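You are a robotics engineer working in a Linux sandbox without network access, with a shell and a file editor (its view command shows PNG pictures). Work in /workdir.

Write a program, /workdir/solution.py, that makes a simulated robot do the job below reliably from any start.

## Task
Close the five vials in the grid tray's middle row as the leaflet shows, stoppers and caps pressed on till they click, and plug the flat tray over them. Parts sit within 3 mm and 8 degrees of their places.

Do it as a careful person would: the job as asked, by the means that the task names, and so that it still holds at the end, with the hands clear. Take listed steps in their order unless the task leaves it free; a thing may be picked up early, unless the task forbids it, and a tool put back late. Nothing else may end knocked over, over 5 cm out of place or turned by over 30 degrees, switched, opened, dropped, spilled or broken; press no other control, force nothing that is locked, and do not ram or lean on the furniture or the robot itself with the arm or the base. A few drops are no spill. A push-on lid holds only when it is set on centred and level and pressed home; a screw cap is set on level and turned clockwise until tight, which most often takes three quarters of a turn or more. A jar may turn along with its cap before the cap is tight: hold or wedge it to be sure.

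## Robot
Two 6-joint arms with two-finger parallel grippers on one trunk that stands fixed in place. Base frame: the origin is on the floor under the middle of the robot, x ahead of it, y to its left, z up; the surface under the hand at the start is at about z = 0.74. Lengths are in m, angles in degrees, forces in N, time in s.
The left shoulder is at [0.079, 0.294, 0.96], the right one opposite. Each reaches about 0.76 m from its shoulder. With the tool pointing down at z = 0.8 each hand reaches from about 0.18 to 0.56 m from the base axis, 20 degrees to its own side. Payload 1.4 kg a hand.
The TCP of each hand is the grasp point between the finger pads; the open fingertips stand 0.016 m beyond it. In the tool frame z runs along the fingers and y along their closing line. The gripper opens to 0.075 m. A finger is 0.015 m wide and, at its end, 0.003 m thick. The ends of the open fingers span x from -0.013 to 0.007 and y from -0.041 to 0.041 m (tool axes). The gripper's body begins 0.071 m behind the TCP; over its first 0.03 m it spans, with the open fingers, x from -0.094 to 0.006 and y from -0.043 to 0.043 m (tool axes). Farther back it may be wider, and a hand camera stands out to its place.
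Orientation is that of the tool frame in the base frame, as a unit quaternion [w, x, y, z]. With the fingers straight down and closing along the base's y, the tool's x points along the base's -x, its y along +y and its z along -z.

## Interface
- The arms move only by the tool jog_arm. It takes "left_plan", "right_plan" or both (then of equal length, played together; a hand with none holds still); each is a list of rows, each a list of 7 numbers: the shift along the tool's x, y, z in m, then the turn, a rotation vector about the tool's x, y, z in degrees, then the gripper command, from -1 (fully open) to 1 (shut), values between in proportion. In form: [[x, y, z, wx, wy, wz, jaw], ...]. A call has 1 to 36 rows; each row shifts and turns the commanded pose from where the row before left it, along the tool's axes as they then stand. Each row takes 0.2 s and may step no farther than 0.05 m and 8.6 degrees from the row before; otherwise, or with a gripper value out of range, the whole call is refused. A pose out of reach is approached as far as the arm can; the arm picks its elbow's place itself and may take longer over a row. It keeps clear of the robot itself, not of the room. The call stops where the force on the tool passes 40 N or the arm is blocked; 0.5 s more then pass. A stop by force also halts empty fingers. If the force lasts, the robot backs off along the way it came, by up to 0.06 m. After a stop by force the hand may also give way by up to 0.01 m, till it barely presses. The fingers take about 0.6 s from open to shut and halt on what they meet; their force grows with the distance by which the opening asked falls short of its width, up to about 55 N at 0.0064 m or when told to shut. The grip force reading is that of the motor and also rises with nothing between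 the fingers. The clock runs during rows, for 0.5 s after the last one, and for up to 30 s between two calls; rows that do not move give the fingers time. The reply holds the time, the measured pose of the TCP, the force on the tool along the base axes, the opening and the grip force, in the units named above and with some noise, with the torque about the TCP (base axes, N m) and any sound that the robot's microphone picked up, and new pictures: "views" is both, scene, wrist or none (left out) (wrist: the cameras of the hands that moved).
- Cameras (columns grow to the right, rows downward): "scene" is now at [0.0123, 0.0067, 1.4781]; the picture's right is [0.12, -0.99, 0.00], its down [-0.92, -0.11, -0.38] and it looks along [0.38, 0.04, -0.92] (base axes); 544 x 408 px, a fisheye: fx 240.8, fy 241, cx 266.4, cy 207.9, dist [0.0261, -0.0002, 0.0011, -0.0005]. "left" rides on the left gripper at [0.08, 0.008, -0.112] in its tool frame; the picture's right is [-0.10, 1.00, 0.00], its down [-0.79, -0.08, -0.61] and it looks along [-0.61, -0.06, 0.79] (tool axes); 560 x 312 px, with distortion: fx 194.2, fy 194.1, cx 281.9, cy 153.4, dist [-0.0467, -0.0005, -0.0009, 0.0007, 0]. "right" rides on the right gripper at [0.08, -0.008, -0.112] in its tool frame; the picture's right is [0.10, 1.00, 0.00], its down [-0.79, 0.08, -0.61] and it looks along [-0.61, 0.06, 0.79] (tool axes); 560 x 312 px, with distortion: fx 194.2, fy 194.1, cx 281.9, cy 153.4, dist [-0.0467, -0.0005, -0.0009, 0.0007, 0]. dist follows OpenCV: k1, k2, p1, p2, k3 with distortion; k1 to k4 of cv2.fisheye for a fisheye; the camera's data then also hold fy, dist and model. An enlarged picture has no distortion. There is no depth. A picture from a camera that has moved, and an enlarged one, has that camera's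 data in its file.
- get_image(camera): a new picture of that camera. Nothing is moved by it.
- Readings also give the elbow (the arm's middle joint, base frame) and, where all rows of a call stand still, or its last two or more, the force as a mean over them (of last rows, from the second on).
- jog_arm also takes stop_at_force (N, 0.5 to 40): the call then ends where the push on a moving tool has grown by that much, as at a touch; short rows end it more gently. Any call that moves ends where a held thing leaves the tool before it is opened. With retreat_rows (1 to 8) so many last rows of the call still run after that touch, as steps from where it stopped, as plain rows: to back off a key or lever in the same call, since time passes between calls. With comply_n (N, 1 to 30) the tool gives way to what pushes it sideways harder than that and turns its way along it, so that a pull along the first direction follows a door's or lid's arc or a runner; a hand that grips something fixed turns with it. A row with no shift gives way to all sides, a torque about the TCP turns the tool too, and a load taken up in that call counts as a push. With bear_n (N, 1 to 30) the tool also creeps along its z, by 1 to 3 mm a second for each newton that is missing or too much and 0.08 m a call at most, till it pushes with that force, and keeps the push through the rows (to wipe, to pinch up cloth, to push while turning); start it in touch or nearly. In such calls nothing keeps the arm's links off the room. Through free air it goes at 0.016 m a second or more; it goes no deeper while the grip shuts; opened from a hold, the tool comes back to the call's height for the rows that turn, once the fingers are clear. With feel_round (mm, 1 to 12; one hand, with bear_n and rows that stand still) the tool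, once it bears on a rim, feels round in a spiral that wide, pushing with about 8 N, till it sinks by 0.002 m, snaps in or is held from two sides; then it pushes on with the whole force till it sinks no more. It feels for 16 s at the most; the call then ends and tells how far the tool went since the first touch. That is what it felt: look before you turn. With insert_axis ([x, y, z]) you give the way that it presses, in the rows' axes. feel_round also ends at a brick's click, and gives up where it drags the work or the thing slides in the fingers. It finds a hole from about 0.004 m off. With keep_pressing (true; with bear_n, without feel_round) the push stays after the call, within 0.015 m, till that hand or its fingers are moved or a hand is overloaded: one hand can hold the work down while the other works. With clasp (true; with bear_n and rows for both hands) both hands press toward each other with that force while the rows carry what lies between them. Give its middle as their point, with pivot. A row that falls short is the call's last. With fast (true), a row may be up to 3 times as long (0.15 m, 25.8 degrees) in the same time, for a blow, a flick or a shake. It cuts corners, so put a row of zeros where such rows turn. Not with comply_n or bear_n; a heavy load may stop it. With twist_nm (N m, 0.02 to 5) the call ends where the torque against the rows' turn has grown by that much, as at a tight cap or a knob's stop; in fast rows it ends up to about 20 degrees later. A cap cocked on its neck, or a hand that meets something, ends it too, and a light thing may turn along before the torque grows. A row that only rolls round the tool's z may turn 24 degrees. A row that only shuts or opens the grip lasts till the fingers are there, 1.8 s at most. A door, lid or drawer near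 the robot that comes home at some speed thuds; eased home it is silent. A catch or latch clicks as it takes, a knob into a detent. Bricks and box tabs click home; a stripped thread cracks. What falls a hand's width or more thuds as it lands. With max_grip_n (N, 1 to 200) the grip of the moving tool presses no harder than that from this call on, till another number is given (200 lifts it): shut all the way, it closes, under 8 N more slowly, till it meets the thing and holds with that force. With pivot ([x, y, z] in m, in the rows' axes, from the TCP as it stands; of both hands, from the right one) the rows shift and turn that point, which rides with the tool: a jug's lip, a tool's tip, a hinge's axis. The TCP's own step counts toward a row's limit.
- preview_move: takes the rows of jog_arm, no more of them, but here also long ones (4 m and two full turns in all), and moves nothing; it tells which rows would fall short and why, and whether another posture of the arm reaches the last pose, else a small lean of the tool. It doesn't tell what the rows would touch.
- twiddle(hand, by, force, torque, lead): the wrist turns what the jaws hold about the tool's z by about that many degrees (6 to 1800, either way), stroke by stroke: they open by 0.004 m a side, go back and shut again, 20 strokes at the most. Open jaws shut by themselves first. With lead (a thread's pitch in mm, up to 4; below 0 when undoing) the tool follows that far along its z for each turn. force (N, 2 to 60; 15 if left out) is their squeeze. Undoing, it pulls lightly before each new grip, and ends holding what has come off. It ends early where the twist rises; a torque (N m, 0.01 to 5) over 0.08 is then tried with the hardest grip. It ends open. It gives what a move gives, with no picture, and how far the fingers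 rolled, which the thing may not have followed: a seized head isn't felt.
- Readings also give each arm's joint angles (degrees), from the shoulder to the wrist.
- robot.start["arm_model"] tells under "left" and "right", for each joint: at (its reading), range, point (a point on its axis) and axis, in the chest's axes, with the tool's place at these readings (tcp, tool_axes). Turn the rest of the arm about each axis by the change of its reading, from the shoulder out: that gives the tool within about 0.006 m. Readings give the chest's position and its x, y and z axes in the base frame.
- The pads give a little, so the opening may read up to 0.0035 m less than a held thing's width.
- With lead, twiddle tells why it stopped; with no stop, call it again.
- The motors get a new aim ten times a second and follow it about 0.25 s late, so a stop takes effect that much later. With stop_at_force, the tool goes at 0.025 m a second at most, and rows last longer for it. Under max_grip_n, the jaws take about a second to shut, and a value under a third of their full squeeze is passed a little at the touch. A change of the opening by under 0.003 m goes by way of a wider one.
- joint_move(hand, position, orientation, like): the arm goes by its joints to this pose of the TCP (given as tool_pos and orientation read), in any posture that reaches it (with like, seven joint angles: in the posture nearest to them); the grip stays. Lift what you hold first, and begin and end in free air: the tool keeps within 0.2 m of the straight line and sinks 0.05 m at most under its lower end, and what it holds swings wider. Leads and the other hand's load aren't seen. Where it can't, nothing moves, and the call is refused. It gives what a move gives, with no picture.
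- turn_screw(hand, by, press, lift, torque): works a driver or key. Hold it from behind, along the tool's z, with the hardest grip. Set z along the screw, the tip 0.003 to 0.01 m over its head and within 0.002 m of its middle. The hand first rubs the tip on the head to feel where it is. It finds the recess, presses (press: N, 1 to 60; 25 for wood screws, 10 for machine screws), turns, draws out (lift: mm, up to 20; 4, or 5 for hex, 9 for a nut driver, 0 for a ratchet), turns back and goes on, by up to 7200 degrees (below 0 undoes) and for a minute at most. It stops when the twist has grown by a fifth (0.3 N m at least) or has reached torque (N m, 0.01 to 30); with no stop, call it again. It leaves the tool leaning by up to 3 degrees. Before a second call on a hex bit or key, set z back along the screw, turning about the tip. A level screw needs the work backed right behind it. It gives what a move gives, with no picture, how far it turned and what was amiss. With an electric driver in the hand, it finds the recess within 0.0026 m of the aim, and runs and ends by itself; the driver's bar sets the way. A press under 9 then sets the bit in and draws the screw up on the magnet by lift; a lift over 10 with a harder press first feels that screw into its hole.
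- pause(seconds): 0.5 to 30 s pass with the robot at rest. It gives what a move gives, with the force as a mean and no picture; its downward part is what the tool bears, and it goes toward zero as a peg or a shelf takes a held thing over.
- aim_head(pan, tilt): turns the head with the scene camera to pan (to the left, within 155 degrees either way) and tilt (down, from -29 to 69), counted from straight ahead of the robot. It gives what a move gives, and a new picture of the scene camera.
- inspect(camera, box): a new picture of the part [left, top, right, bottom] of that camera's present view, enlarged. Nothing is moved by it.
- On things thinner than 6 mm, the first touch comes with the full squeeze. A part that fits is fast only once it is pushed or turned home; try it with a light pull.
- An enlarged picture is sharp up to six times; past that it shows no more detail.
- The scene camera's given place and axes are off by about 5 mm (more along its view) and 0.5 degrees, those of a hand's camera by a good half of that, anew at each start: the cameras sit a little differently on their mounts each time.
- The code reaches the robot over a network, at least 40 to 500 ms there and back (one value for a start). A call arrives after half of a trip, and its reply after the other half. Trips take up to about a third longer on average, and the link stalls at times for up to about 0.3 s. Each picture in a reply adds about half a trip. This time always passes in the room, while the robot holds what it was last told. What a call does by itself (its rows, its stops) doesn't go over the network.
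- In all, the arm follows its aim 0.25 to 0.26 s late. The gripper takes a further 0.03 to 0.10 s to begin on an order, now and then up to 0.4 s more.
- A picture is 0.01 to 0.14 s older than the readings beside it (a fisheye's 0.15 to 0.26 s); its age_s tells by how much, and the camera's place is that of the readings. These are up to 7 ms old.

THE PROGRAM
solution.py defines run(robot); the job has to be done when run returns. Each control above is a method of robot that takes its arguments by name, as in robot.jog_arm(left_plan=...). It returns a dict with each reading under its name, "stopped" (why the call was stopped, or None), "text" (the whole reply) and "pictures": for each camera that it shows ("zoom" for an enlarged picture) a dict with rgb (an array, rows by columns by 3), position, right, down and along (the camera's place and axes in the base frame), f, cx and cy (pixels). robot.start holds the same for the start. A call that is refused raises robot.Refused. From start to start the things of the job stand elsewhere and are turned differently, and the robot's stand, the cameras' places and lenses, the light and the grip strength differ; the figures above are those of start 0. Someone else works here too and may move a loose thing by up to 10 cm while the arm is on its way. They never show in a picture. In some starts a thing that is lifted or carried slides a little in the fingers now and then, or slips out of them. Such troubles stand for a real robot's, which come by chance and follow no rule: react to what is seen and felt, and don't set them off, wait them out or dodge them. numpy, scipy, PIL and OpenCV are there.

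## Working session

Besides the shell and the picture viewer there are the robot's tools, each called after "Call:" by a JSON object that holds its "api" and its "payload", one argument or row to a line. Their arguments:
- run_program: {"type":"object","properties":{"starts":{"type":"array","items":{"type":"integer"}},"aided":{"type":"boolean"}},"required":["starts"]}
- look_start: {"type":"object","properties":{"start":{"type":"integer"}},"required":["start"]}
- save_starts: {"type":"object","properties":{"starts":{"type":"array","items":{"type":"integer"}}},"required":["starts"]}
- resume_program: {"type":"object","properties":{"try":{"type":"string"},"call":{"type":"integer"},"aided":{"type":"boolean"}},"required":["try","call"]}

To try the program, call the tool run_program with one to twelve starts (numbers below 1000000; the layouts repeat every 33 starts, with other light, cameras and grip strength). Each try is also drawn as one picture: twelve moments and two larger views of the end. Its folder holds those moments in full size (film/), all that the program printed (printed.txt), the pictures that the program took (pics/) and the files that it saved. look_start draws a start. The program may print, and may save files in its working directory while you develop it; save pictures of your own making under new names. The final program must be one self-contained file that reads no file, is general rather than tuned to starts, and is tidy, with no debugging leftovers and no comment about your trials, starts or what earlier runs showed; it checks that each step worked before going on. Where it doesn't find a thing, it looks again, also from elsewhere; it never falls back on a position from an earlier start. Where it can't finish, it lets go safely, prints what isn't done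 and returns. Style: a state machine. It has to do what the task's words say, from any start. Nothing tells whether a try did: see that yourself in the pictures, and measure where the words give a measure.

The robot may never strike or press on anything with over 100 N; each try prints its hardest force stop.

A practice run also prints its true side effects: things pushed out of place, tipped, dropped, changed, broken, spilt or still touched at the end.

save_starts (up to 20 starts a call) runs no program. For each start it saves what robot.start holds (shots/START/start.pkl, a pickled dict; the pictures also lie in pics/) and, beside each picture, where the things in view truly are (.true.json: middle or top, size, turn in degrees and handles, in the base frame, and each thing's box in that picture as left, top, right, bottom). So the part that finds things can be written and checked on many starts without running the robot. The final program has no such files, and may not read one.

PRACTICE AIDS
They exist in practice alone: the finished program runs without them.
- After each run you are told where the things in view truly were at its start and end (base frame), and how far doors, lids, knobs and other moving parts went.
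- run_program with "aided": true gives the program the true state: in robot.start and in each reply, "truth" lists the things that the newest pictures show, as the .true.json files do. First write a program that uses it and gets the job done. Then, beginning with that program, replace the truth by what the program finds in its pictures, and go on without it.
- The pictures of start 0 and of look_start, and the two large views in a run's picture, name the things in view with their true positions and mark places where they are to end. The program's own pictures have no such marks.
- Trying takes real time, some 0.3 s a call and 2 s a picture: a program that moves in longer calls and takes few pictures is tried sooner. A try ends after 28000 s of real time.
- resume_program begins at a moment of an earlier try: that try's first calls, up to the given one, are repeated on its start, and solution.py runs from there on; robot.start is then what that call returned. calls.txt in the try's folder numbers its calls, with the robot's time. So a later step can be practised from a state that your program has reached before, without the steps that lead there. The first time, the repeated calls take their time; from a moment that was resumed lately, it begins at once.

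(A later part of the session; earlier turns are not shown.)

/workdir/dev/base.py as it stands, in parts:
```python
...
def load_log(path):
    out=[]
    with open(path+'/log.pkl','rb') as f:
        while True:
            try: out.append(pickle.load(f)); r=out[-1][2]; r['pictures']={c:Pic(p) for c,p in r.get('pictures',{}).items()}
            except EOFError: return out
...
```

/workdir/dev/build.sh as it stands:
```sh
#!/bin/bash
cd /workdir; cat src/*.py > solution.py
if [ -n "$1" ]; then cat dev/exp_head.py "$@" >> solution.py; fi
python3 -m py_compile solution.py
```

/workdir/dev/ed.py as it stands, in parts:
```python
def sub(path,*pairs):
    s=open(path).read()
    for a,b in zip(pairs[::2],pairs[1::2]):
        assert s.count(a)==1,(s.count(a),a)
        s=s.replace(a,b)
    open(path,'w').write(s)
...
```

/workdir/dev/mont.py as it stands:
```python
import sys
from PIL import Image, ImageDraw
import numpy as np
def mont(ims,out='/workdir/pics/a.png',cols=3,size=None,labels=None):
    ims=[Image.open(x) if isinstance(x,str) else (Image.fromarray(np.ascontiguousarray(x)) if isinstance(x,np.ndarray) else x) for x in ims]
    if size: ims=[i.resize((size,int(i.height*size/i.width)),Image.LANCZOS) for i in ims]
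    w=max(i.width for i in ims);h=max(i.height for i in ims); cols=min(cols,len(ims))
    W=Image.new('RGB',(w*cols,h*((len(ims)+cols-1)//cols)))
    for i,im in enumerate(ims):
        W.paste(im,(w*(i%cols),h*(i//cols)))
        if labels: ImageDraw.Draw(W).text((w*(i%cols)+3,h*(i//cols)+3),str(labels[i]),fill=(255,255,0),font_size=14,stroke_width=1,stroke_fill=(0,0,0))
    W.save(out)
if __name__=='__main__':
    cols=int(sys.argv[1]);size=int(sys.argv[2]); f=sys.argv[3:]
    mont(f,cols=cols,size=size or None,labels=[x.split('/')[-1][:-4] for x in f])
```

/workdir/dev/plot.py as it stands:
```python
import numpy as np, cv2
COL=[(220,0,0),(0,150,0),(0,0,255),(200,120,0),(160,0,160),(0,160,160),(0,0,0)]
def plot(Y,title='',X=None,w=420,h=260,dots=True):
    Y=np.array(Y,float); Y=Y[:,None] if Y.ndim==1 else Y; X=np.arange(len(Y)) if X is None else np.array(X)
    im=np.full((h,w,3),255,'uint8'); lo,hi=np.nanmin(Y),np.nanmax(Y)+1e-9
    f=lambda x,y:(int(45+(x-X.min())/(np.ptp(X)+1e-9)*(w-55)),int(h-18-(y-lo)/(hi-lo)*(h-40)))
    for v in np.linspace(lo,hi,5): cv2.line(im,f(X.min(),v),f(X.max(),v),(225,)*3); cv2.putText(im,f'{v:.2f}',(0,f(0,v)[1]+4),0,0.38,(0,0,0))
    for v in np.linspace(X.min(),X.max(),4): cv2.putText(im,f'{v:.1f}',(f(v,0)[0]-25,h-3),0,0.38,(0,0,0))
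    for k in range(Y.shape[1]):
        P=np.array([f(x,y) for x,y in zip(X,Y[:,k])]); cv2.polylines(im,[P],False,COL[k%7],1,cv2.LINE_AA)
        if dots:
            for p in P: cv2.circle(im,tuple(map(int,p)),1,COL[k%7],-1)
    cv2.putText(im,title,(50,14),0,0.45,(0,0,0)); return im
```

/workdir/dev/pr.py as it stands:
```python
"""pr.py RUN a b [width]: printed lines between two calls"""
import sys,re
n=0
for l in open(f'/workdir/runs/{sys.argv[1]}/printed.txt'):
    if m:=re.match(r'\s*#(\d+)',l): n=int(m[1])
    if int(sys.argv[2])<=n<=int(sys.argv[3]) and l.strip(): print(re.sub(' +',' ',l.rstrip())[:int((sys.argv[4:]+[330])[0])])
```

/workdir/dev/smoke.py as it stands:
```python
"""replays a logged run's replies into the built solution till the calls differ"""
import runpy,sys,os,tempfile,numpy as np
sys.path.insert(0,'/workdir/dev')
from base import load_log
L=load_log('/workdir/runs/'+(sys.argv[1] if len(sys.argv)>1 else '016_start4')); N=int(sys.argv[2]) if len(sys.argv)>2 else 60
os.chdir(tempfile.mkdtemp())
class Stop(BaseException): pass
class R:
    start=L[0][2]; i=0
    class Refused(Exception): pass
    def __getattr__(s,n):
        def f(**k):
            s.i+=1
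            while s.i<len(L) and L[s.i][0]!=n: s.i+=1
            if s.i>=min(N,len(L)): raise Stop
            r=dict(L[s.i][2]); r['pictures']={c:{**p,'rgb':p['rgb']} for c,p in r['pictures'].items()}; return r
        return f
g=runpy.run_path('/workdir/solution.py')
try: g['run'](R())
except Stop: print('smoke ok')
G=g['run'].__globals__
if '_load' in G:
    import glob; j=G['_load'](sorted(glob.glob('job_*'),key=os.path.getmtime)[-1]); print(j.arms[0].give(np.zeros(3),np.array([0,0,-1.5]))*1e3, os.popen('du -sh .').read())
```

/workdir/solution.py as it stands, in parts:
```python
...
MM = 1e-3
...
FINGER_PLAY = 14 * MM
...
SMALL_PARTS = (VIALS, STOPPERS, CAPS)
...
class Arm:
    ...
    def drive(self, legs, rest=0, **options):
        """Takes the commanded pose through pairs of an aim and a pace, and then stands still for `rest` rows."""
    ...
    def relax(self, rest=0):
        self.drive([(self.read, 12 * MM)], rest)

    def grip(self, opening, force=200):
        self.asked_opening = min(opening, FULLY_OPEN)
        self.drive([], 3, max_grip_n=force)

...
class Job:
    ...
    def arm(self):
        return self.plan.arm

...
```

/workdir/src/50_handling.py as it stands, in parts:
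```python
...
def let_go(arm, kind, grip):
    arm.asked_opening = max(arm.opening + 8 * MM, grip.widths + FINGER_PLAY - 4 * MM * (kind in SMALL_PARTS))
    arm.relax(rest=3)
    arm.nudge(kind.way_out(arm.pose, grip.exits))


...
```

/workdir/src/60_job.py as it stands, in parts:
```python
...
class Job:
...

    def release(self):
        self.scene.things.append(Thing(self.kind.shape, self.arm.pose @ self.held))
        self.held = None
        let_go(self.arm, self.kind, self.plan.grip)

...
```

```bash
cd /workdir/dev && export OMP_NUM_THREADS=1 OPENBLAS_NUM_THREADS=1; python3 pr.py 032_start22 255 300 700; python3 - <<'E'
from env import *
L=load_log('runs/032_start22')
for i in range(270,288):
    n,k,r=L[i]
    if n=='jog_arm': print(i,np.round(np.array(k['left_plan'])*[1e3,1e3,1e3,1,1,1,1],2).tolist(), r['left_wrist_torque'], r['left_joint angles'])
E
```

```text
 #257 held [-0.4 0.3 1.1] [-1.2 -2.2 0. ] tilt 1.3 0.74 221
 #258 tray [ 2.7 -1.2 -2.3] [ 0.1 0.2 -0. ] tilt 0.5 0.91 199
#259 t=406 ALIGN vial [1 0 0 0 1]
 #261 held [ 0.6 1. -0.2] [-0.3 -0.9 0. ] tilt 0.8 0.71 215
 #262 tray [ 0.6 -0.6 2.5] [-0.2 -0.1 0. ] tilt 0.4 0.89 192
 #268 held [-0.1 0.1 0.2] [ 0.1 -0.3 0. ] tilt 0.2 0.73 223
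 #269 tray [ 1.3 1.5 -0.1] [-0. -0. 0.1] tilt 0.4 0.88 185
#269 t=414 INSERT vial [1 0 0 0 1]
 lower (0.2 -1.5 22.3|1) (-0.2 -1.0 21.9|3) (-2.3 -0.4 19.0|3) (-2.8 0.0 17.2|5) (-1.7 0.2 16.7|7) (-1.8 -0.3 15.9|8) P(-2.4 0.2 5.4|0) (-1.2 0.4 4.5|1) (-1.2 0.5 2.8|3) (-1.3 0.2 2.4|5) (-1.5 -0.2 2.0|6) (-0.7 -0.1 1.4|8) P(0.0 0.0 0.6|13) turn 1.9 w 24.0
 #283 held [-0.5 -0. -0.9] [1.8 3.1 0. ] tilt 5.4 0.54 176
 #284 tray [ 5.1 -2.7 -2.3] [ 0.1 0.2 -0.1] tilt 0.5 0.91 185
 #285 !! None stopped in row 2 (left hand): the force on the tool passed its limit at 40 N (the readings are from after the stop); the commanded pose is now the measured one
insert: the left arm stopped short (stopped in row 2 (left hand): the force on the tool passed its limit at 40 N (the readings are from after the stop); the commanded pose is now the measured one)
#285 t=430 RECOVER vial [1 0 0 0 1]
#287 t=434 CHECK vial [1 0 0 0 1]
 #289 tray [ 0.8 -1.4 4. ] [-0.2 -0.4 -0.2] tilt 0.1 0.9 189
 #290 seated [ 0.8 -0.1 0. ] [-0.5 -0.3 0. ] tilt 0.6 0.9 190
#290 t=435 SURVEY vial [1 0 1 0 1]
 seen [2, 5, 5, 1] tray [556.4 -24.5 768. ] 91.3
#299 t=447 CHOOSE vial [1 0 1 0 1]
 plan right seat 1 cost 2.5 part [501.7 193.5 740. ] tilt 0 slant 45 [-7.4 0. 37.4] [ 48. 68. -36. 8. 2. 1.] [ 30. 43. 8. -8. -19. 24.]
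#299 t=447 PICK vial [1 0 1 0 1]
270 [[0.58, 0.64, 1.98, -0.03, 0.0, -0.05, 1.0]] [-0.01, -0.09, -0.02] [33.7, 65.7, 0.0, 45.9, 38.7, 92.8, 2.1]
271 [[1.06, 0.72, 1.71, -0.03, 0.0, -0.05, 1.0]] [0.07, -0.03, -0.02] [33.6, 65.6, 0.0, 46.1, 38.7, 92.8, 2.1]
272 [[0.88, 0.44, 1.81, -0.01, 0.0, -0.02, 1.0]] [0.03, 0.05, 0.04] [33.6, 65.6, 0.0, 46.6, 38.6, 92.8, 2.1]
273 [[-0.03, 0.11, 2.31, -0.02, 0.0, -0.04, 1.0]] [0.04, -0.08, 0.05] [33.5, 66.3, 0.0, 45.5, 39.4, 92.6, 2.1]
274 [[-0.25, -0.1, 2.43, -0.0, 0.0, -0.01, 1.0]] [-0.03, -0.14, 0.02] [33.5, 66.9, 0.0, 44.5, 39.9, 92.6, 2.1]
275 [[0.23, -0.14, 2.16, -0.02, 0.0, -0.04, 1.0]] [0.01, -0.11, 0.03] [33.5, 66.9, 0.0, 44.5, 39.9, 92.6, 2.1]
276 [[4.75, 0.13, 3.0, -0.03, 0.96, -0.01, 1.0]] [0.04, -0.01, -0.02] [33.4, 68.5, 0.0, 43.7, 39.8, 92.6, 2.2]
277 [[-0.1, -0.15, 2.32, 0.01, -0.0, 0.01, 1.0]] [0.01, -0.1, -0.03] [33.4, 69.0, 0.0, 42.9, 40.1, 92.5, 2.2]
278 [[0.42, -0.26, 2.04, 0.01, -0.0, 0.01, 1.0]] [-0.03, -0.11, 0.0] [33.4, 69.5, 0.0, 42.1, 40.5, 92.5, 2.2]
279 [[0.43, -0.28, 2.03, 0.0, -0.0, 0.01, 1.0]] [-0.04, -0.17, -0.03] [33.5, 69.7, 0.0, 41.8, 40.8, 92.5, 2.2]
280 [[0.38, -0.14, 2.06, -0.01, 0.0, -0.02, 1.0]] [-0.04, -0.09, -0.05] [33.5, 69.8, 0.0, 41.8, 40.8, 92.6, 2.2]
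281 [[0.3, 0.04, 2.11, -0.01, 0.0, -0.02, 1.0]] [-0.07, -0.08, -0.04] [33.5, 70.0, 0.0, 41.4, 40.9, 92.6, 2.2]
282 [[5.15, 0.07, 2.76, -0.0, 0.94, 0.03, 1.0]] [-0.13, -0.11, -0.03] [33.5, 70.3, 0.0, 41.0, 40.9, 92.5, 2.1]
285 [[-6.01, 0.91, -7.8, -0.26, -0.7, 0.39, 0.07], [0.0, 0.0, 0.0, 0.0, 0.0, 0.0, 0.07], [0.0, 0.0, 0.0, 0.0, 0.0, 0.0, 0.07], [0.0, 0.0, 0.0, 0.0, 0.0, 0.0, 0.07]] [-0.09, -0.03, 0.01] [33.5, 70.1, 0.0, 41.6, 39.7, 92.4, 2.3]
286 [[0.0, 0.0, 0.0, 0.0, 0.0, 0.0, 0.07]] [-0.05, -0.05, -0.02] [33.5, 70.1, 0.0, 41.7, 39.8, 92.4, 2.3]
287 [[-2.39, 0.09, -4.39, 0.0, 0.0, 0.0, 0.07], [-2.39, 0.09, -4.39, 0.0, 0.0, 0.0, 0.07], [-2.39, 0.09, -4.39, 0.0, 0.0, 0.0, 0.07], [-2.39, 0.09, -4.39, 0.0, 0.0, 0.0, 0.07], [-2.39, 0.09, -4.39, 0.0, 0.0, 0.0, 0.07], [-2.39, 0.09, -4.39, 0.0, 0.0, 0.0, 0.07], [0.0, 0.0, 0.0, 0.0, 0.0, 0.0, 0.07]] [-0.03, -0.05, -0.01] [33.5, 68.7, 0.0, 39.0, 44.4, 92.4, 2.3]
```

```bash
cd /workdir && export OMP_NUM_THREADS=1 OPENBLAS_NUM_THREADS=1; cat dev/ed.py; cd dev; python3 - <<'E'
from ed import *
sub('/workdir/src/50_handling.py','''    arm.asked_opening = max(arm.opening + 8 * MM, grip.widths + FINGER_PLAY - 4 * MM * (kind in SMALL_PARTS))
    arm.relax(rest=3)
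''','''    arm.relax(rest=1)
    arm.asked_opening = max(arm.opening + 8 * MM, grip.widths + FINGER_PLAY - 4 * MM * (kind in SMALL_PARTS))
    arm.drive([], rest=3)
''')
E
cd ..; grep -n "relax(" src/*.py; dev/build.sh dev/trace.py && python3 dev/smoke.py 031_start43 30 | tail -5; dev/build.sh; grep -c . solution.py; grep -n "import" solution.py
```

```text
def sub(path,*pairs):
    s=open(path).read()
    for a,b in zip(pairs[::2],pairs[1::2]):
        assert s.count(a)==1,(s.count(a),a)
        s=s.replace(a,b)
    open(path,'w').write(s)
def between(path,a,b,new):
    s=open(path).read(); i=s.index(a); j=s.index(b,i) if b else len(s)
    open(path,'w').write(s[:i]+new+s[j:])
src/30_arm.py:182:                self.relax()
src/30_arm.py:191:    def relax(self, rest=0):
src/50_handling.py:182:    arm.relax(rest=1)
src/60_job.py:161:        self.arm.relax()
src/60_job.py:282:        arm.relax()
src/60_job.py:303:        arm.relax()
src/60_job.py:364:            arm.relax()
   learn 14.8 0.1
   learn 3.7 1.1
smoke ok
[ 0.8 -0.1 -1.8 -2.8 -0.9  0. ] 3.7M	.

1623
2:import itertools
3:import re
4:from collections import namedtuple
5:from contextlib import suppress
6:from dataclasses import dataclass
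7:from enum import Enum
8:from functools import partial
10:import cv2
11:import numpy as np
12:from scipy.ndimage import map_coordinates, minimum_filter1d
13:from scipy.optimize import linear_sum_assignment
14:from scipy.spatial.distance import cdist
15:from scipy.spatial.transform import Rotation
```

```bash
cd /workdir/dev && export OMP_NUM_THREADS=1 OPENBLAS_NUM_THREADS=1; python3 - <<'E'
from ed import *
sub('/workdir/src/50_handling.py','''    arm.relax(rest=1)
    arm.asked_opening = max(arm.opening + 8 * MM, grip.widths + FINGER_PLAY - 4 * MM * (kind in SMALL_PARTS))
    arm.drive([], rest=3)
''','''    arm.asked_opening = max(arm.opening + 8 * MM, grip.widths + FINGER_PLAY - 4 * MM * (kind in SMALL_PARTS))
    arm.relax(rest=3)
''')
sub('/workdir/src/60_job.py','''    def release(self):
''','''    def release(self):
        self.arm.relax()
''')
E
cd ..; dev/build.sh
```

```text
(no output)
```

Call:
{"api": "run_program", "payload": {
  "starts": [35,37]
}}

```text
start 35: the program ran to its end; ended at 1351 s after 1082 calls; force stops 0; side effects: none; picture: runs/033_start35/film.png
truly, at the start (base frame, m): long white grid tray middle [0.618, 0.019, 0.754], turned 90.0 degrees; powder vial middle [0.518, 0.204, 0.764], turned -33.0 degrees; powder vial middle [0.493, 0.085, 0.764], turned -110.0 degrees; powder vial middle [0.498, -0.019, 0.764], turned -65.0 degrees; powder vial middle [0.442, 0.208, 0.764], turned -113.0 degrees; powder vial middle [0.453, 0.132, 0.764], turned 18.0 degrees; flat white cover tray middle [0.64, -0.275, 0.779], turned 0.0 degrees; long grey stopper middle [0.435, 0.296, 0.746], turned -118.0 degrees; blue vial cap middle [0.518, 0.149, 0.747], turned -21.0 degrees; long grey stopper middle [0.367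, 0.097, 0.746], turned -47.0 degrees; blue vial cap middle [0.668, -0.359, 0.747], turned -131.0 degrees; long grey stopper middle [0.395, 0.205, 0.746], turned -175.0 degrees; blue vial cap middle [0.492, -0.085, 0.747], turned 2.0 degrees; long grey stopper middle [0.572, 0.202, 0.746], turned -89.0 degrees; blue vial cap middle [0.464, -0.307, 0.747], turned -141.0 degrees; long grey stopper middle [0.432, 0.056, 0.746], turned 134.0 degrees
truly, at the end (base frame, m): long white grid tray middle [0.622, 0.017, 0.754], turned 90.0 degrees; powder vial middle [0.623, 0.06, 0.776], turned 23.0 degrees; powder vial middle [0.623, -0.027, 0.776], turned -150.0 degrees; powder vial middle [0.623, -0.071, 0.776], turned -54.0 degrees; powder vial middle [0.623, 0.105, 0.776], turned 179.0 degrees; powder vial middle [0.623, 0.017, 0.776], turned 67.0 degrees; flat white cover tray middle [0.623, 0.017, 0.791], turned 90.0 degrees; blue vial cap middle [0.623, 0.105, 0.8], turned -91.0 degrees; blue vial cap middle [0.623, -0.071, 0.8], turned -100.0 degrees; blue vial cap middle [0.623, 0.06, 0.8], turned -29.0 degrees; blue vial cap middle [0.623, -0.027, 0.8], turned 7.0 degrees; blue vial cap middle [0.623, 0.017, 0.8], turned -124.0 degrees; agar dish middle [0.475, -0.545, 0.746], turned 90.0 degrees; agar dish middle [0.475, -0.475, 0.746], turned 90.0 degrees
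pick: the cap is not where it was seen
The job is done.

start 37: the program ran to its end; ended at 1422 s after 1040 calls; force stops 0; side effects: none; picture: runs/033_start37/film.png
truly, at the start (base frame, m): long white grid tray middle [0.532, 0.055, 0.754], turned 94.0 degrees; powder vial middle [0.418, 0.341, 0.764], turned -56.0 degrees; powder vial middle [0.297, 0.387, 0.764], turned -107.0 degrees; powder vial middle [0.379, 0.258, 0.764], turned -41.0 degrees; powder vial middle [0.561, 0.39, 0.764], turned 99.0 degrees; powder vial middle [0.321, 0.254, 0.764], turned 176.0 degrees; flat white cover tray middle [0.52, -0.264, 0.774], turned -2.0 degrees; long grey stopper middle [0.465, 0.247, 0.746], turned -80.0 degrees; blue vial cap middle [0.392, -0.022, 0.747], turned 38.0 degrees; long grey stopper middle [0.421, 0.124, 0.746], turned 166.0 degrees; blue vial cap middle [0.329, 0.128, 0.747], turned 20.0 degrees; long grey stopper middle [0.426, 0.26, 0.746], turned -5.0 degrees; blue vial cap middle [0.311, -0.014, 0.747], turned -36.0 degrees; long grey stopper middle [0.428, -0.069, 0.746], turned 173.0 degrees; blue vial cap middle [0.343, 0.061, 0.747], turned -57.0 degrees; long grey stopper middle [0.536, 0.332, 0.746], turned 172.0 degrees
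truly, at the end (base frame, m): long white grid tray middle [0.537, 0.058, 0.754], turned 93.0 degrees; powder vial middle [0.539, 0.014, 0.776], turned -32.0 degrees; powder vial middle [0.535, 0.101, 0.776], turned -93.0 degrees; powder vial middle [0.537, 0.058, 0.776], turned -29.0 degrees; powder vial middle [0.532, 0.145, 0.776], turned 41.0 degrees; powder vial middle [0.542, -0.03, 0.776], turned -179.0 degrees; flat white cover tray middle [0.537, 0.058, 0.791], turned -87.0 degrees; blue vial cap middle [0.535, 0.101, 0.8], turned 51.0 degrees; blue vial cap middle [0.542, -0.03, 0.8], turned 14.0 degrees; blue vial cap middle [0.537, 0.058, 0.8], turned -2.0 degrees; blue vial cap middle [0.539, 0.014, 0.8], turned 96.0 degrees; agar dish middle [0.375, -0.445, 0.746], turned 90.0 degrees; agar dish middle [0.375, -0.375, 0.746], turned 90.0 degrees; agar dish middle [0.45, -0.48, 0.746], turned 90.0 degrees; agar dish middle [0.45, -0.41, 0.746], turned 90.0 degrees; sampler base middle [0.513, -0.64, 0.756], turned -90.0 degrees
carry: the right arm stopped short (stopped in row 11 (right hand): the held thing left the tool; the commanded pose is now the measured one)
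survey: the cover has slipped out of the fingers
The job is done.
```

View /workdir/runs/033_start37/film.png

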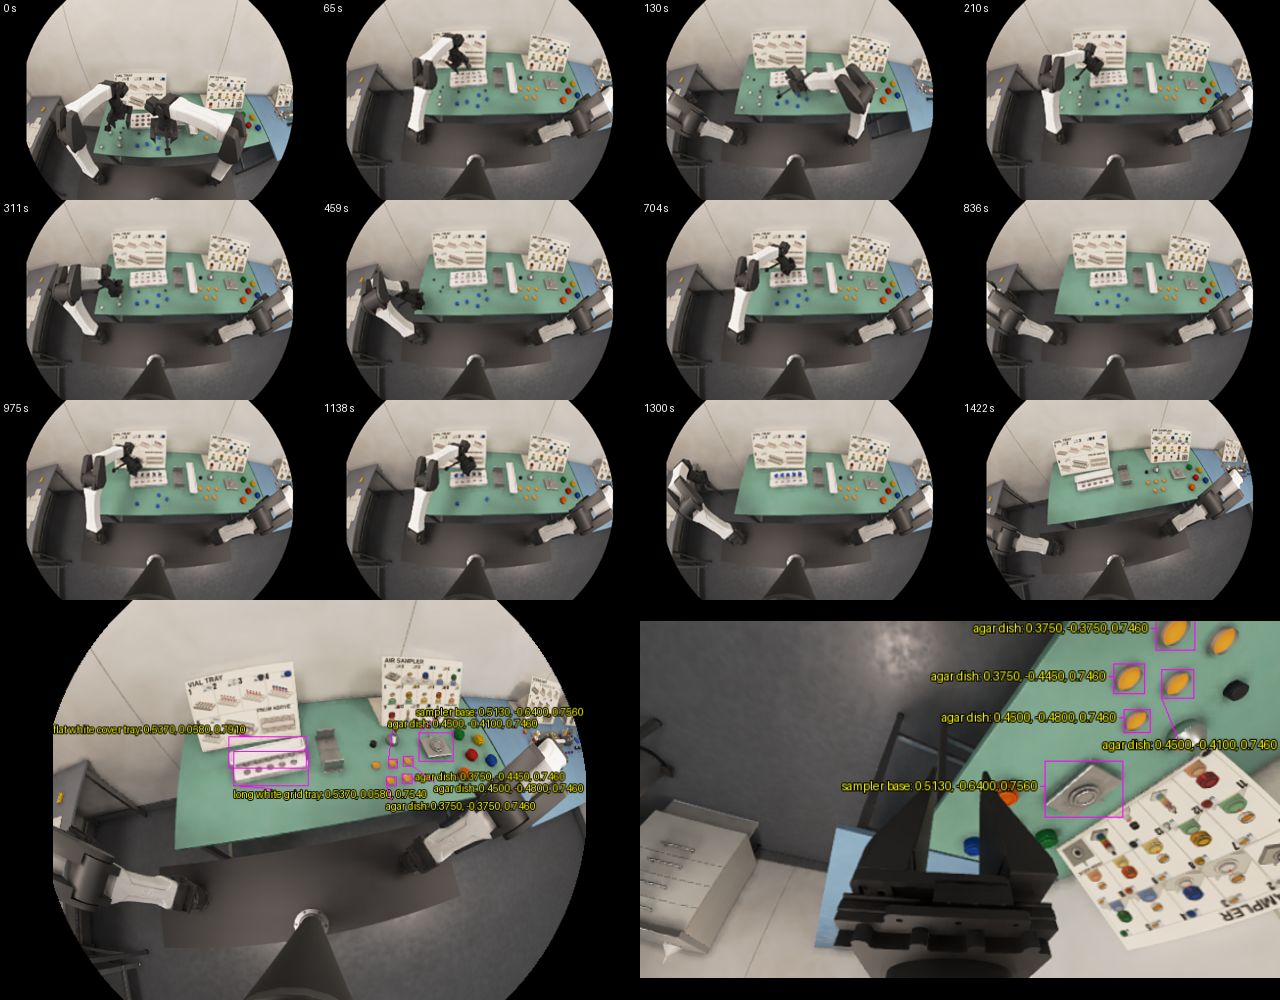

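```bash
cd /workdir; cp solution.py cache/solution_033.py; ls runs/033_start37 | head; grep -n "left the tool" -B6 -A3 runs/033_start37/calls.txt | cut -c1-220; cat src/27_survey.py
```

```text
calls.txt
film
film.png
pics
printed.txt
solution.py


# ---------------------------------------------------------------- finding things on the table

WORKSPACE_MIDDLE = np.array([0.56, -0.03, TABLE])
WORKSPACE_HALF = np.array([0.41, 0.63])


def level_grid(middle, half, pace, height):
    """Points of a level grid; rows run along x, columns along y."""
    xs, ys = (np.arange(m - h, m + h, pace) for m, h in zip(middle, np.broadcast_to(half, 2)))
    return np.stack(np.broadcast_arrays(xs[:, None], ys, height), -1)


def opened(mask, size):
    return cv2.morphologyEx(mask.astype(np.uint8), cv2.MORPH_OPEN, cv2.getStructuringElement(cv2.MORPH_ELLIPSE, (size, size)))


def hole_spots(view, near, radius):
    """Round dark spots of a hole's size on the level of the tray's top."""
    pace = 1.5 * MM
    grid = level_grid(near[:2], radius, pace, TRAY_TOP)
    white = whiteness(view.sample(grid))
    dark = opened(white < 0.82 * cv2.morphologyEx(white, cv2.MORPH_CLOSE, np.ones((27, 27))), 3)
    _, _, stats, middles = cv2.connectedComponentsWithStats(dark)
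    area = stats[:, 4] * pace ** 2 / (np.pi * HOLE_RADIUS ** 2)
    fill = stats[:, 4] / stats[:, 2:4].max(1).clip(1) ** 2
    spots = middles[(area > 0.55) & (area < 1.6) & (fill > 0.55)]
    return grid[0, 0] + np.c_[spots[:, ::-1] * pace, np.zeros(len(spots))]


def tray_guesses(spots, expected, count=8):
    """The placements of the hole grid that explain most spots, each with its pairs (spot, hole)."""
    seen, model = spots[:, 0] + 1j * spots[:, 1], HOLES[:, 0] + 1j * HOLES[:, 1]
    guesses = []
    for a, b in itertools.permutations(seen, 2):
        factor = (b - a) / HOLE_PITCH
        if factor.imag < 0 or not 0.82 < abs(factor) < 1.2:
            continue
        for middle in a - factor * model:
            gaps = abs(seen[:, None] - middle - factor * model)
            near = np.flatnonzero(gaps.min(1) < 10 * MM)
            score = (1 - gaps.min(1)[near] / (20 * MM)).sum() - 10 * abs(middle - complex(*expected[:2]))
            guesses.append((score, middle, np.angle(factor), near, gaps.argmin(1)[near]))
    kept = []
    for _, middle, angle, near, holes in sorted(guesses, key=lambda guess: -guess[0]):
        if len(near) < 4 or len(kept) == count:
            break
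        pose = spun(Z, angle) + [middle.real, middle.imag, TRAY_TOP]
        if all(norm(pose(SOCKETS) - other(SOCKETS)).max() > 25 * MM for other, _, _ in kept):
            kept.append((pose, spots[near], HOLES[holes]))
    return kept


def find_tray(view, near, radius, spread):
    """The best match of the grid tray within `radius` of a point, or None."""
    matches, white = [], whiteness(view.rgb)
    for guess, spots, holes in tray_guesses(hole_spots(view, near, radius + 0.15), near):
        pixels = view.project(spots)
        step = robust_fit(lambda x: (view.project(guess.stepped(x)(holes)) - pixels).ravel(),
                          np.zeros(6), np.asarray(spread), 1.5, 6)
        matches.append(match_edges(view, white, tray_outline, guess, spread,
                                   (3 * MM, 1.5 * MM, 0), 0.08, start=guess.stepped(step)))
    best = best_of(matches)
    return best if best.share > 0.45 and best.count > 70 else None


class TableMap(View):
    """Pictures from one place, redrawn as if the camera looked straight down; later ones replace earlier ones."""
    PACE = 1.25 * MM
    ON_TABLE = np.array([0.03, 0.03, 1e-4, 1e-3, 1e-3, 0.2])

    def __init__(self, views, middle=WORKSPACE_MIDDLE, half=WORKSPACE_HALF):
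        grid = level_grid(middle, half, self.PACE, TABLE)
        rgb, seen = views[0].sample(grid), views[0].shows(views[0].project(grid))
        coarse = rgb.copy()
        for view in views[1:]:
            part = view.shows(view.project(grid))
            fine = view.sample(grid)[part]
            rgb[part] = fine * np.median((coarse[part][::7] + 1) / (fine[::7] + 1), 0)
        eye = views[0].pose.p
        cy, cx, f = (eye - grid[0, 0]) / self.PACE + [0.5, 0.5, 0]
        super().__init__({"rgb": rgb, "f": f, "cx": cx, "cy": cy, "position": eye, "right": Y, "down": X, "along": -Z})
        self.grid = grid
        self.clear &= seen
        self.compare_with_table()

    def compare_with_table(self):
        """Gives each pixel its colour relative to the bare table near it, and marks what is not table."""
        logs = np.log(cv2.GaussianBlur(self.rgb, (0, 0), 0.8) + 8)
        green = (logs[..., 1] - logs[..., 0] > 0.08) & (logs[..., 1] > logs[..., 2] - 0.1) & (self.clear > 0)
        table = np.median(logs[green][::11], 0) if green.sum() > 500 else np.zeros(3)
        for _ in range(2):
            self.light = (logs - table)[..., 1]
            self.red, _, self.blue = np.moveaxis(logs - table, 2, 0) - self.light
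            bare = (np.hypot(self.red, self.blue) < 0.12) & (self.light > -0.6) & (self.clear > 0)
            sums = cv2.resize(np.dstack([logs, bare]) * bare[..., None], None, fx=1 / 8, fy=1 / 8, interpolation=cv2.INTER_AREA)
            sums = cv2.GaussianBlur(sums, (0, 0), 5) + 0.01 * sums.mean((0, 1)) + 1e-9
            table = cv2.resize(sums[..., :3] / sums[..., 3:], bare.shape[::-1])
        self.bare = opened(bare, 3) > 0
        self.top = np.zeros_like(self.clear)
        for patch in sorted(self.patches(opened(bare, 9), 0.01), key=len)[-1:]:
            cv2.fillConvexPoly(self.top, cv2.convexHull(patch.astype(np.int32)), 1)

    def patches(self, mask, least, most=np.inf):
        """Pixels of the connected parts of a mask whose areas lie between the bounds."""
        _, labels, stats, _ = cv2.connectedComponentsWithStats(mask.astype(np.uint8) & self.clear)
        return [np.argwhere(labels[top:top + height, left:left + width] == label)[:, ::-1] + [left, top]
                for label, (left, top, width, height, area) in enumerate(stats)
                if label and least < area * self.PACE ** 2 < most]

    def find_tray(self, spread):
        match = find_tray(self, WORKSPACE_MIDDLE, 0.25, spread)
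        if match is None:
            raise Trouble("the grid tray is not to be seen")
        return match.pose

    def stains(self, image, cover):
        """At how many points the cover's slab is darker than elsewhere along it, with no post before it."""
        eye, face = cover.inverse(self.pose.p), level_grid((0, 0), (0.129, 0.019), 2 * MM, SLAB.centre[2])
        shades = self.value(image, cover(face))
        spots = face[shades < np.median(shades, 0) - 0.4]
        hidden = [post.blocks[-1].beside(spots, eye) < 3 * MM for post in POSTS if eye[2] < SLAB.centre[2]]
        return len(spots) - np.sum(hidden)

    def fit_cover(self, image, middle, lengthwise, tilt):
        """Its size gives its height but roughly, so it is put on the table if it is near; a likely pose counts more."""
        alone, level = abs(tilt) in COVERS.rests, TABLE + 2.5 * MM * (tilt == 0)
        guess = lengthwise @ COVERS.resting(tilt) + Z * level
        face = np.r_[guess(SLAB.centre)[:2], guess(SLAB.points)[:, 2].max() - 6 * MM]
        pose, share, count = match_edges(self, image, cover_outline, guess + (self.on_level(middle, face[2]) - face),
                                         [0.03, 0.03, 5 * MM, 0.015 if alone else 0.1, 0.04, 0.1],
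                                         (10 * MM, 5 * MM, 3 * MM, 0, 0), 0.15, lengthwise.R, centre=SLAB.centre)
        count /= 1 + self.stains(image, pose) / 100
        gap, sight = pose(COVER.points)[:, 2].min() - level, pose(SLAB.centre) - self.pose.p
        if abs(gap) > 16 * MM:
            return Match(pose, share, 0.6 * count * (gap > 0))
        return Match(pose + sight * -gap / sight[2], share, count * (1.2 if alone else 1))

    def find_cover(self, white):
        """Tries the cover at every roll on every long white patch."""
        image, matches = greyness(self.rgb) + self.light, []
        bright = (self.light + self.red > white - 0.25) & (self.blue > -0.4) & ~self.bare
        for patch in self.patches(opened(bright, 5) & self.top, 15e-4, 0.03):
            middle, sides, angle = cv2.minAreaRect(patch.astype(np.float32))
            if max(sides) * self.PACE > 0.2:
                lengthwise = spun(Z, -angle * DEG + (np.pi / 2 if sides[0] > sides[1] else 0))
                matches += [self.fit_cover(image, middle, lengthwise, tilt) for tilt in (-64, 64, *range(-165, 181, 15))]
        return best_of(match for match in matches if match.share > 0.4 and match.count).pose

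    def find_stand(self, cover):
        """The cover's stand: under the cover, or wherever much is left unexplained."""
        image = greyness(self.rgb)
        rest = cv2.distanceTransform(1 - opened(~self.bare & self.clear & self.top, 7), cv2.DIST_L2, 3) * self.PACE
        places = self.grid[::3, ::3][(opened(~self.bare, 25) & self.top & (rest < 45 * MM))[::3, ::3] > 0]
        guesses = seek(self, image, STAND.outline, Pose(places[:1]), places - places[0], 5 * MM, 0.05) if len(places) else []
        if cover is not None:
            beneath = Pose([[*cover(SLAB.centre)[:2], TABLE]])
            guesses += seek(self, image, STAND.outline, beneath, disc(np.eye(3), 30 * MM, 3 * MM), 4 * MM, 0.05)
        matches = [match_edges(self, image, STAND.outline, guess, self.ON_TABLE / 3, (6 * MM, 3 * MM, 0), 0.12)
                   for guess in guesses]
        return best_of(match for match in matches if match.share > 0.4 and match.count > 20).pose

    def value(self, image, points):
        at = np.clip(self.project(points) + 0.5, 0, self.size - 1).astype(int)
        return image[at[..., 1], at[..., 0]]

    def spots(self, kind, largest=1.0):
        """The middles of the patches that have the colour of a small part and, up to that factor, its size."""
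        grey = (abs(self.red - 0.26) < 0.13) & (abs(self.blue - 0.09) < 0.17)
        mask, least, most = {CAPS: (self.blue > 0.45, 350, 1000), VIALS: (grey & (self.light > -0.08), 170, 800),
                             STOPPERS: (grey & (self.light < -0.5), 170, 520)}[kind]
        mask = opened(mask & self.clear, 7) & cv2.dilate(self.top, np.ones((9, 9)))
        return [patch.mean(0) for patch in self.patches(mask, least * MM ** 2 / largest, most * MM ** 2 * largest)]

    def find_parts(self):
        """The small parts that stand upright on the table."""
        things = []
        for kind, height in ((CAPS, 7 * MM), (VIALS, 13 * MM), (STOPPERS, 9 * MM)):
            image = kind.feature(self.rgb)
            for spot in self.spots(kind):
                match = match_edges(self, image, kind.shape.outline, Pose(self.on_level(spot, TABLE + height) - Z * height),
                                    self.ON_TABLE * [1, 1, 1, 1, 1, 1e-3], (4 * MM, 0), 2 * kind.contrast)
                if match.share > 0.57:
                    things.append(Thing(kind.shape, match.pose))
                    self.hide(*things[-1], 3)
        return things

    def find_clutter(self):
        """Upright cylinders round all that is neither table nor a known thing, and tall boxes for the large."""
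        things, eye = [], self.pose.p
        for patch in self.patches(opened(~self.bare & self.clear & self.top, 7), 2.5e-4):
            points = self.on_level(patch, TABLE)
            frame = spun(Z, bearing(points.mean(0) - eye)) + [*eye[:2], TABLE]
            local = frame.inverse(points)
            (near, right, _), (far, left, _) = local.min(0), local.max(0)
            radius = (left - right) / 2
            if radius < 55 * MM:
                height = max(1.3 * (far - near - 2 * radius) / far * (eye[2] - TABLE), 10 * MM) + 6 * MM
                block = Block((radius / MM + 2, 0), (radius / MM + 2, height / MM))
                things.append(Thing(Shape(block), frame @ Pose([near + radius, left - radius, 0])))
            else:
                half = np.ptp(points, axis=0) / 2
                block = Block((1, 0), (1, min(2 * half.max() / MM, 280)), half=half[:2] / MM)
                things.append(Thing(Shape(block), Pose(points.min(0) + half)))
        return things


def find_leaflet(view, tray):
    """The board that stands behind the tray, or None."""
    image = whiteness(view.rgb)
    guesses = spun(Z, both_ways(15 * DEG, 3 * DEG)) @ LEAFLET_LEAN + [tray.p[0] + 0.13, tray.p[1], TABLE]
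    guess = seek(view, image, LEAFLET.outline, guesses, disc(np.eye(3), 0.22, 7 * MM), 9 * MM, 0.05)[0]
    match = match_edges(view, image, LEAFLET.outline, guess, TableMap.ON_TABLE, (20 * MM, 10 * MM, 0), 0.08)
    return match.pose if match.share > 0.35 else None


class Head:
    """The head camera, which looks down on the table."""

    def __init__(self, robot):
        self.robot, self.whole, self.mount = robot, None, None

    def overview(self, pan):
        """The whole picture, and enlarged tiles of the table."""
        self.whole = View(self.robot.aim_head(pan=pan, tilt=66)["pictures"]["scene"])
        views = [self.whole] + [self.look_at(WORKSPACE_MIDDLE + [x, y, 0], 0.21)
                                for x in (-0.19, 0.12) for y in (0.36, 0.01, -0.34)]
        if self.mount is None:
            self.mount = self.find_mount(views)
        for view in views:
            view.pose = view.pose @ self.mount
        return views

    @staticmethod
    def find_mount(views):
        """How far the camera is off its given pose, seeing that the grid tray lies flat on the table."""
        tray, given = TableMap(views).find_tray([0.03, 0.03, 0.03, 0.015, 0.015, 0.2]), views[0].pose
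        level = given.stepped(np.r_[0 * X, np.cross(tray.axis, Z)])
        return given.inverse @ level @ Pose(Z * (TRAY_TOP - level(given.inverse(tray.p))[2]) / level.axis[2])

    def look_at(self, point, radius):
        reply = self.robot.inspect(camera="scene", box=self.whole.box_around(point, radius))
        return View(reply["pictures"]["zoom"], self.whole.pose)


class Scene:
    """What stands on the table, as the head camera shows it. `stacks` counts the parts on each of the five seats."""

    def __init__(self, views, stacks):
        self.map = chart = TableMap(views)
        self.things = [Thing(TRUNK, Pose())]
        self.tray = chart.find_tray(chart.ON_TABLE)
        self.white = np.median(chart.value(chart.light + chart.red, self.tray((HOLES[1:5] + HOLES[5:9]) / 2)))
        self.add(TRAY, self.tray)
        for seat in np.flatnonzero(stacks):
            self.add(CLOSED_VIAL, self.tray @ Pose(HOLES[seat]))
        views[0].hide(TRAY, self.tray, 0)
        self.add(LEAFLET, find_leaflet(views[0], self.tray), 4)
        cover = chart.find_cover(self.white)
        self.add(COVER, cover)
        self.add(STAND, chart.find_stand(cover))
        self.things += chart.find_parts()
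        self.things += chart.find_clutter()

    def add(self, shape, pose, border=2):
        if pose is not None:
            self.things.append(Thing(shape, pose))
            self.map.hide(shape, pose, border)

    def loose(self, kind):
        return [thing.pose for thing in self.things if thing.shape is kind.shape]

    def hiding_places(self, kind):
        """Where a part may be: where one was seen, at patches of its colour, on the grid tray, or elsewhere on the table."""
        spots = [self.map.on_level(spot, TABLE) for spot in self.map.spots(kind, 2.5)] if kind in SMALL_PARTS else []
        y, x = combinations(np.linspace(0.36, -0.36, 5), [-0.22, -0.08, 0.06])
        return [*(pose.p for pose in self.loose(kind)), *(spot for spot in spots if norm(spot - self.tray.p) < 0.45),
                *self.tray(SOCKETS / 2), *np.c_[x, y, 0 * x + TABLE - TRAY_TOP] + self.tray.p]

    def replace(self, shape, pose):
        """Puts a part in the place of whatever loose thing was taken to be there."""
        sure, inside = {TRAY, STAND, COVER, CLOSED_VIAL} - {shape}, pose(shape.balls[:, :3])
        self.things = [Thing(shape, pose)] + [thing for thing in self.things if thing.shape in sure
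                                              or thing.shape.distance(thing.pose.inverse(inside)).min() > 3 * MM]

    def without(self, point):
        """All things but the part that stands at that point, or the vial under it."""
        return [thing for thing in self.things
                if norm(thing.pose(Z * 25 * MM * (thing.shape is CLOSED_VIAL)) - point) > 4 * MM or thing.shape is STAND]
```

```bash
cd /workdir; sed -n '950,1012p' runs/033_start37/calls.txt | cut -c1-100 | awk '{printf "%s | ", $0} END {print ""}' | cut -c1-3500; ls runs/033_start37/pics | tail -90 | grep png | tr '\n' ' '; cat dev/mont.py
```

```text
950 1274.9 s get_image | 951 1275.9 s jog_arm | 952 1276.8 s jog_arm | 953 1277.7 s jog_arm | 954 1278.6 s jog_arm | 955 1279.5 s jog_arm | 956 1280.4 s jog_arm | 957 1281.3 s jog_arm | 958 1282.4 s jog_arm | 959 1283.3 s jog_arm | 960 1284.2 s jog_arm | 961 1284.4 s inspect | 962 1284.8 s get_image | 963 1285.8 s jog_arm | 964 1286.7 s jog_arm | 965 1288.2 s jog_arm | 966 1290.1 s jog_arm | 967 1291.2 s jog_arm | 968 1291.3 s get_image | 969 1291.6 s inspect | 970 1299.6 s jog_arm | 971 1302.2 s jog_arm | 972 1303.3 s aim_head | 973 1303.7 s inspect | 974 1303.9 s inspect | 975 1304.2 s inspect | 976 1304.5 s inspect | 977 1304.8 s inspect | 978 1305.0 s inspect | 979 1313.6 s jog_arm | 980 1313.8 s get_image | 981 1315.5 s jog_arm | 982 1316.6 s jog_arm | 983 1317.9 s jog_arm | 984 1319.0 s jog_arm | 985 1320.5 s jog_arm | 986 1321.5 s jog_arm | 987 1322.6 s jog_arm | 988 1323.8 s jog_arm | 989 1325.2 s jog_arm | 990 1327.1 s jog_arm | 991 1330.2 s jog_arm | 992 1336.8 s jog_arm | 993 1338.2 s aim_head | 994 1338.4 s inspect | 995 1338.7 s inspect | 996 1339.0 s inspect | 997 1339.2 s inspect | 998 1339.5 s inspect | 999 1339.7 s inspect | 1000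 1348.2 s jog_arm | 1001 1348.4 s get_image | 1002 1350.1 s jog_arm | 1003 1351.2 s jog_arm | 1004 1352.5 s jog_arm | 1005 1353.6 s jog_arm | 1006 1355.0 s jog_arm | 1007 1356.2 s jog_arm | 1008 1357.8 s jog_arm | 1009 1359.6 s jog_arm | 1010 1368.6 s jog_arm | 1011 1370.5 s jog_arm | 1012 1370.7 s inspect | 
859_zoom.png 869_zoom.png 870_left.png 872_zoom.png 873_left.png 876_zoom.png 877_left.png 887_zoom.png 888_left.png 895_left.png 896_zoom.png 899_scene.png 900_zoom.png 901_zoom.png 902_zoom.png 903_zoom.png 904_zoom.png 905_zoom.png 908_zoom.png 913_zoom.png 926_zoom.png 927_right.png 929_zoom.png 930_right.png 937_zoom.png 938_right.png 952_zoom.png 953_right.png 959_right.png 960_zoom.png 963_scene.png 964_zoom.png 965_zoom.png 966_zoom.png 967_zoom.png 968_zoom.png 969_zoom.png 972_zoom.png 978_zoom.png 984_zoom.png 985_left.png 987_zoom.png 988_left.png 996_zoom.png 997_left.png import sys
from PIL import Image, ImageDraw
import numpy as np
def mont(ims,out='/workdir/pics/a.png',cols=3,size=None,labels=None):
    ims=[Image.open(x) if isinstance(x,str) else (Image.fromarray(np.ascontiguousarray(x)) if isinstance(x,np.ndarray) else x) for x in ims]
    if size: ims=[i.resize((size,int(i.height*size/i.width)),Image.LANCZOS) for i in ims]
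    w=max(i.width for i in ims);h=max(i.height for i in ims); cols=min(cols,len(ims))
    W=Image.new('RGB',(w*cols,h*((len(ims)+cols-1)//cols)))
    for i,im in enumerate(ims):
        W.paste(im,(w*(i%cols),h*(i//cols)))
        if labels: ImageDraw.Draw(W).text((w*(i%cols)+3,h*(i//cols)+3),str(labels[i]),fill=(255,255,0),font_size=14,stroke_width=1,stroke_fill=(0,0,0))
    W.save(out)
if __name__=='__main__':
    cols=int(sys.argv[1]);size=int(sys.argv[2]); f=sys.argv[3:]
    mont(f,cols=cols,size=size or None,labels=[x.split('/')[-1][:-4] for x in f])
```

```bash
cd /workdir; ls runs/033_start37/pics | grep png | sort -n | tail -42 | tr '\n' ' '
```

```text
959_right.png 960_zoom.png 963_scene.png 964_zoom.png 965_zoom.png 966_zoom.png 967_zoom.png 968_zoom.png 969_zoom.png 972_zoom.png 978_zoom.png 984_zoom.png 985_left.png 987_zoom.png 988_left.png 996_zoom.png 997_left.png 1008_zoom.png 1009_left.png 1015_left.png 1016_zoom.png 1020_scene.png 1021_zoom.png 1022_zoom.png 1023_zoom.png 1024_zoom.png 1025_zoom.png 1026_zoom.png 1028_right.png 1041_scene.png 1042_zoom.png 1043_zoom.png 1044_zoom.png 1045_zoom.png 1046_zoom.png 1047_zoom.png 1049_right.png 1060_zoom.png 1062_zoom.png 1066_zoom.png 1082_zoom.png 1089_zoom.png 
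```

```bash
cd /workdir/runs/033_start37/pics; python3 /workdir/dev/mont.py 2 520 1026_zoom.png 1047_zoom.png 1028_right.png 1049_right.png
```

```text
(no output)
```

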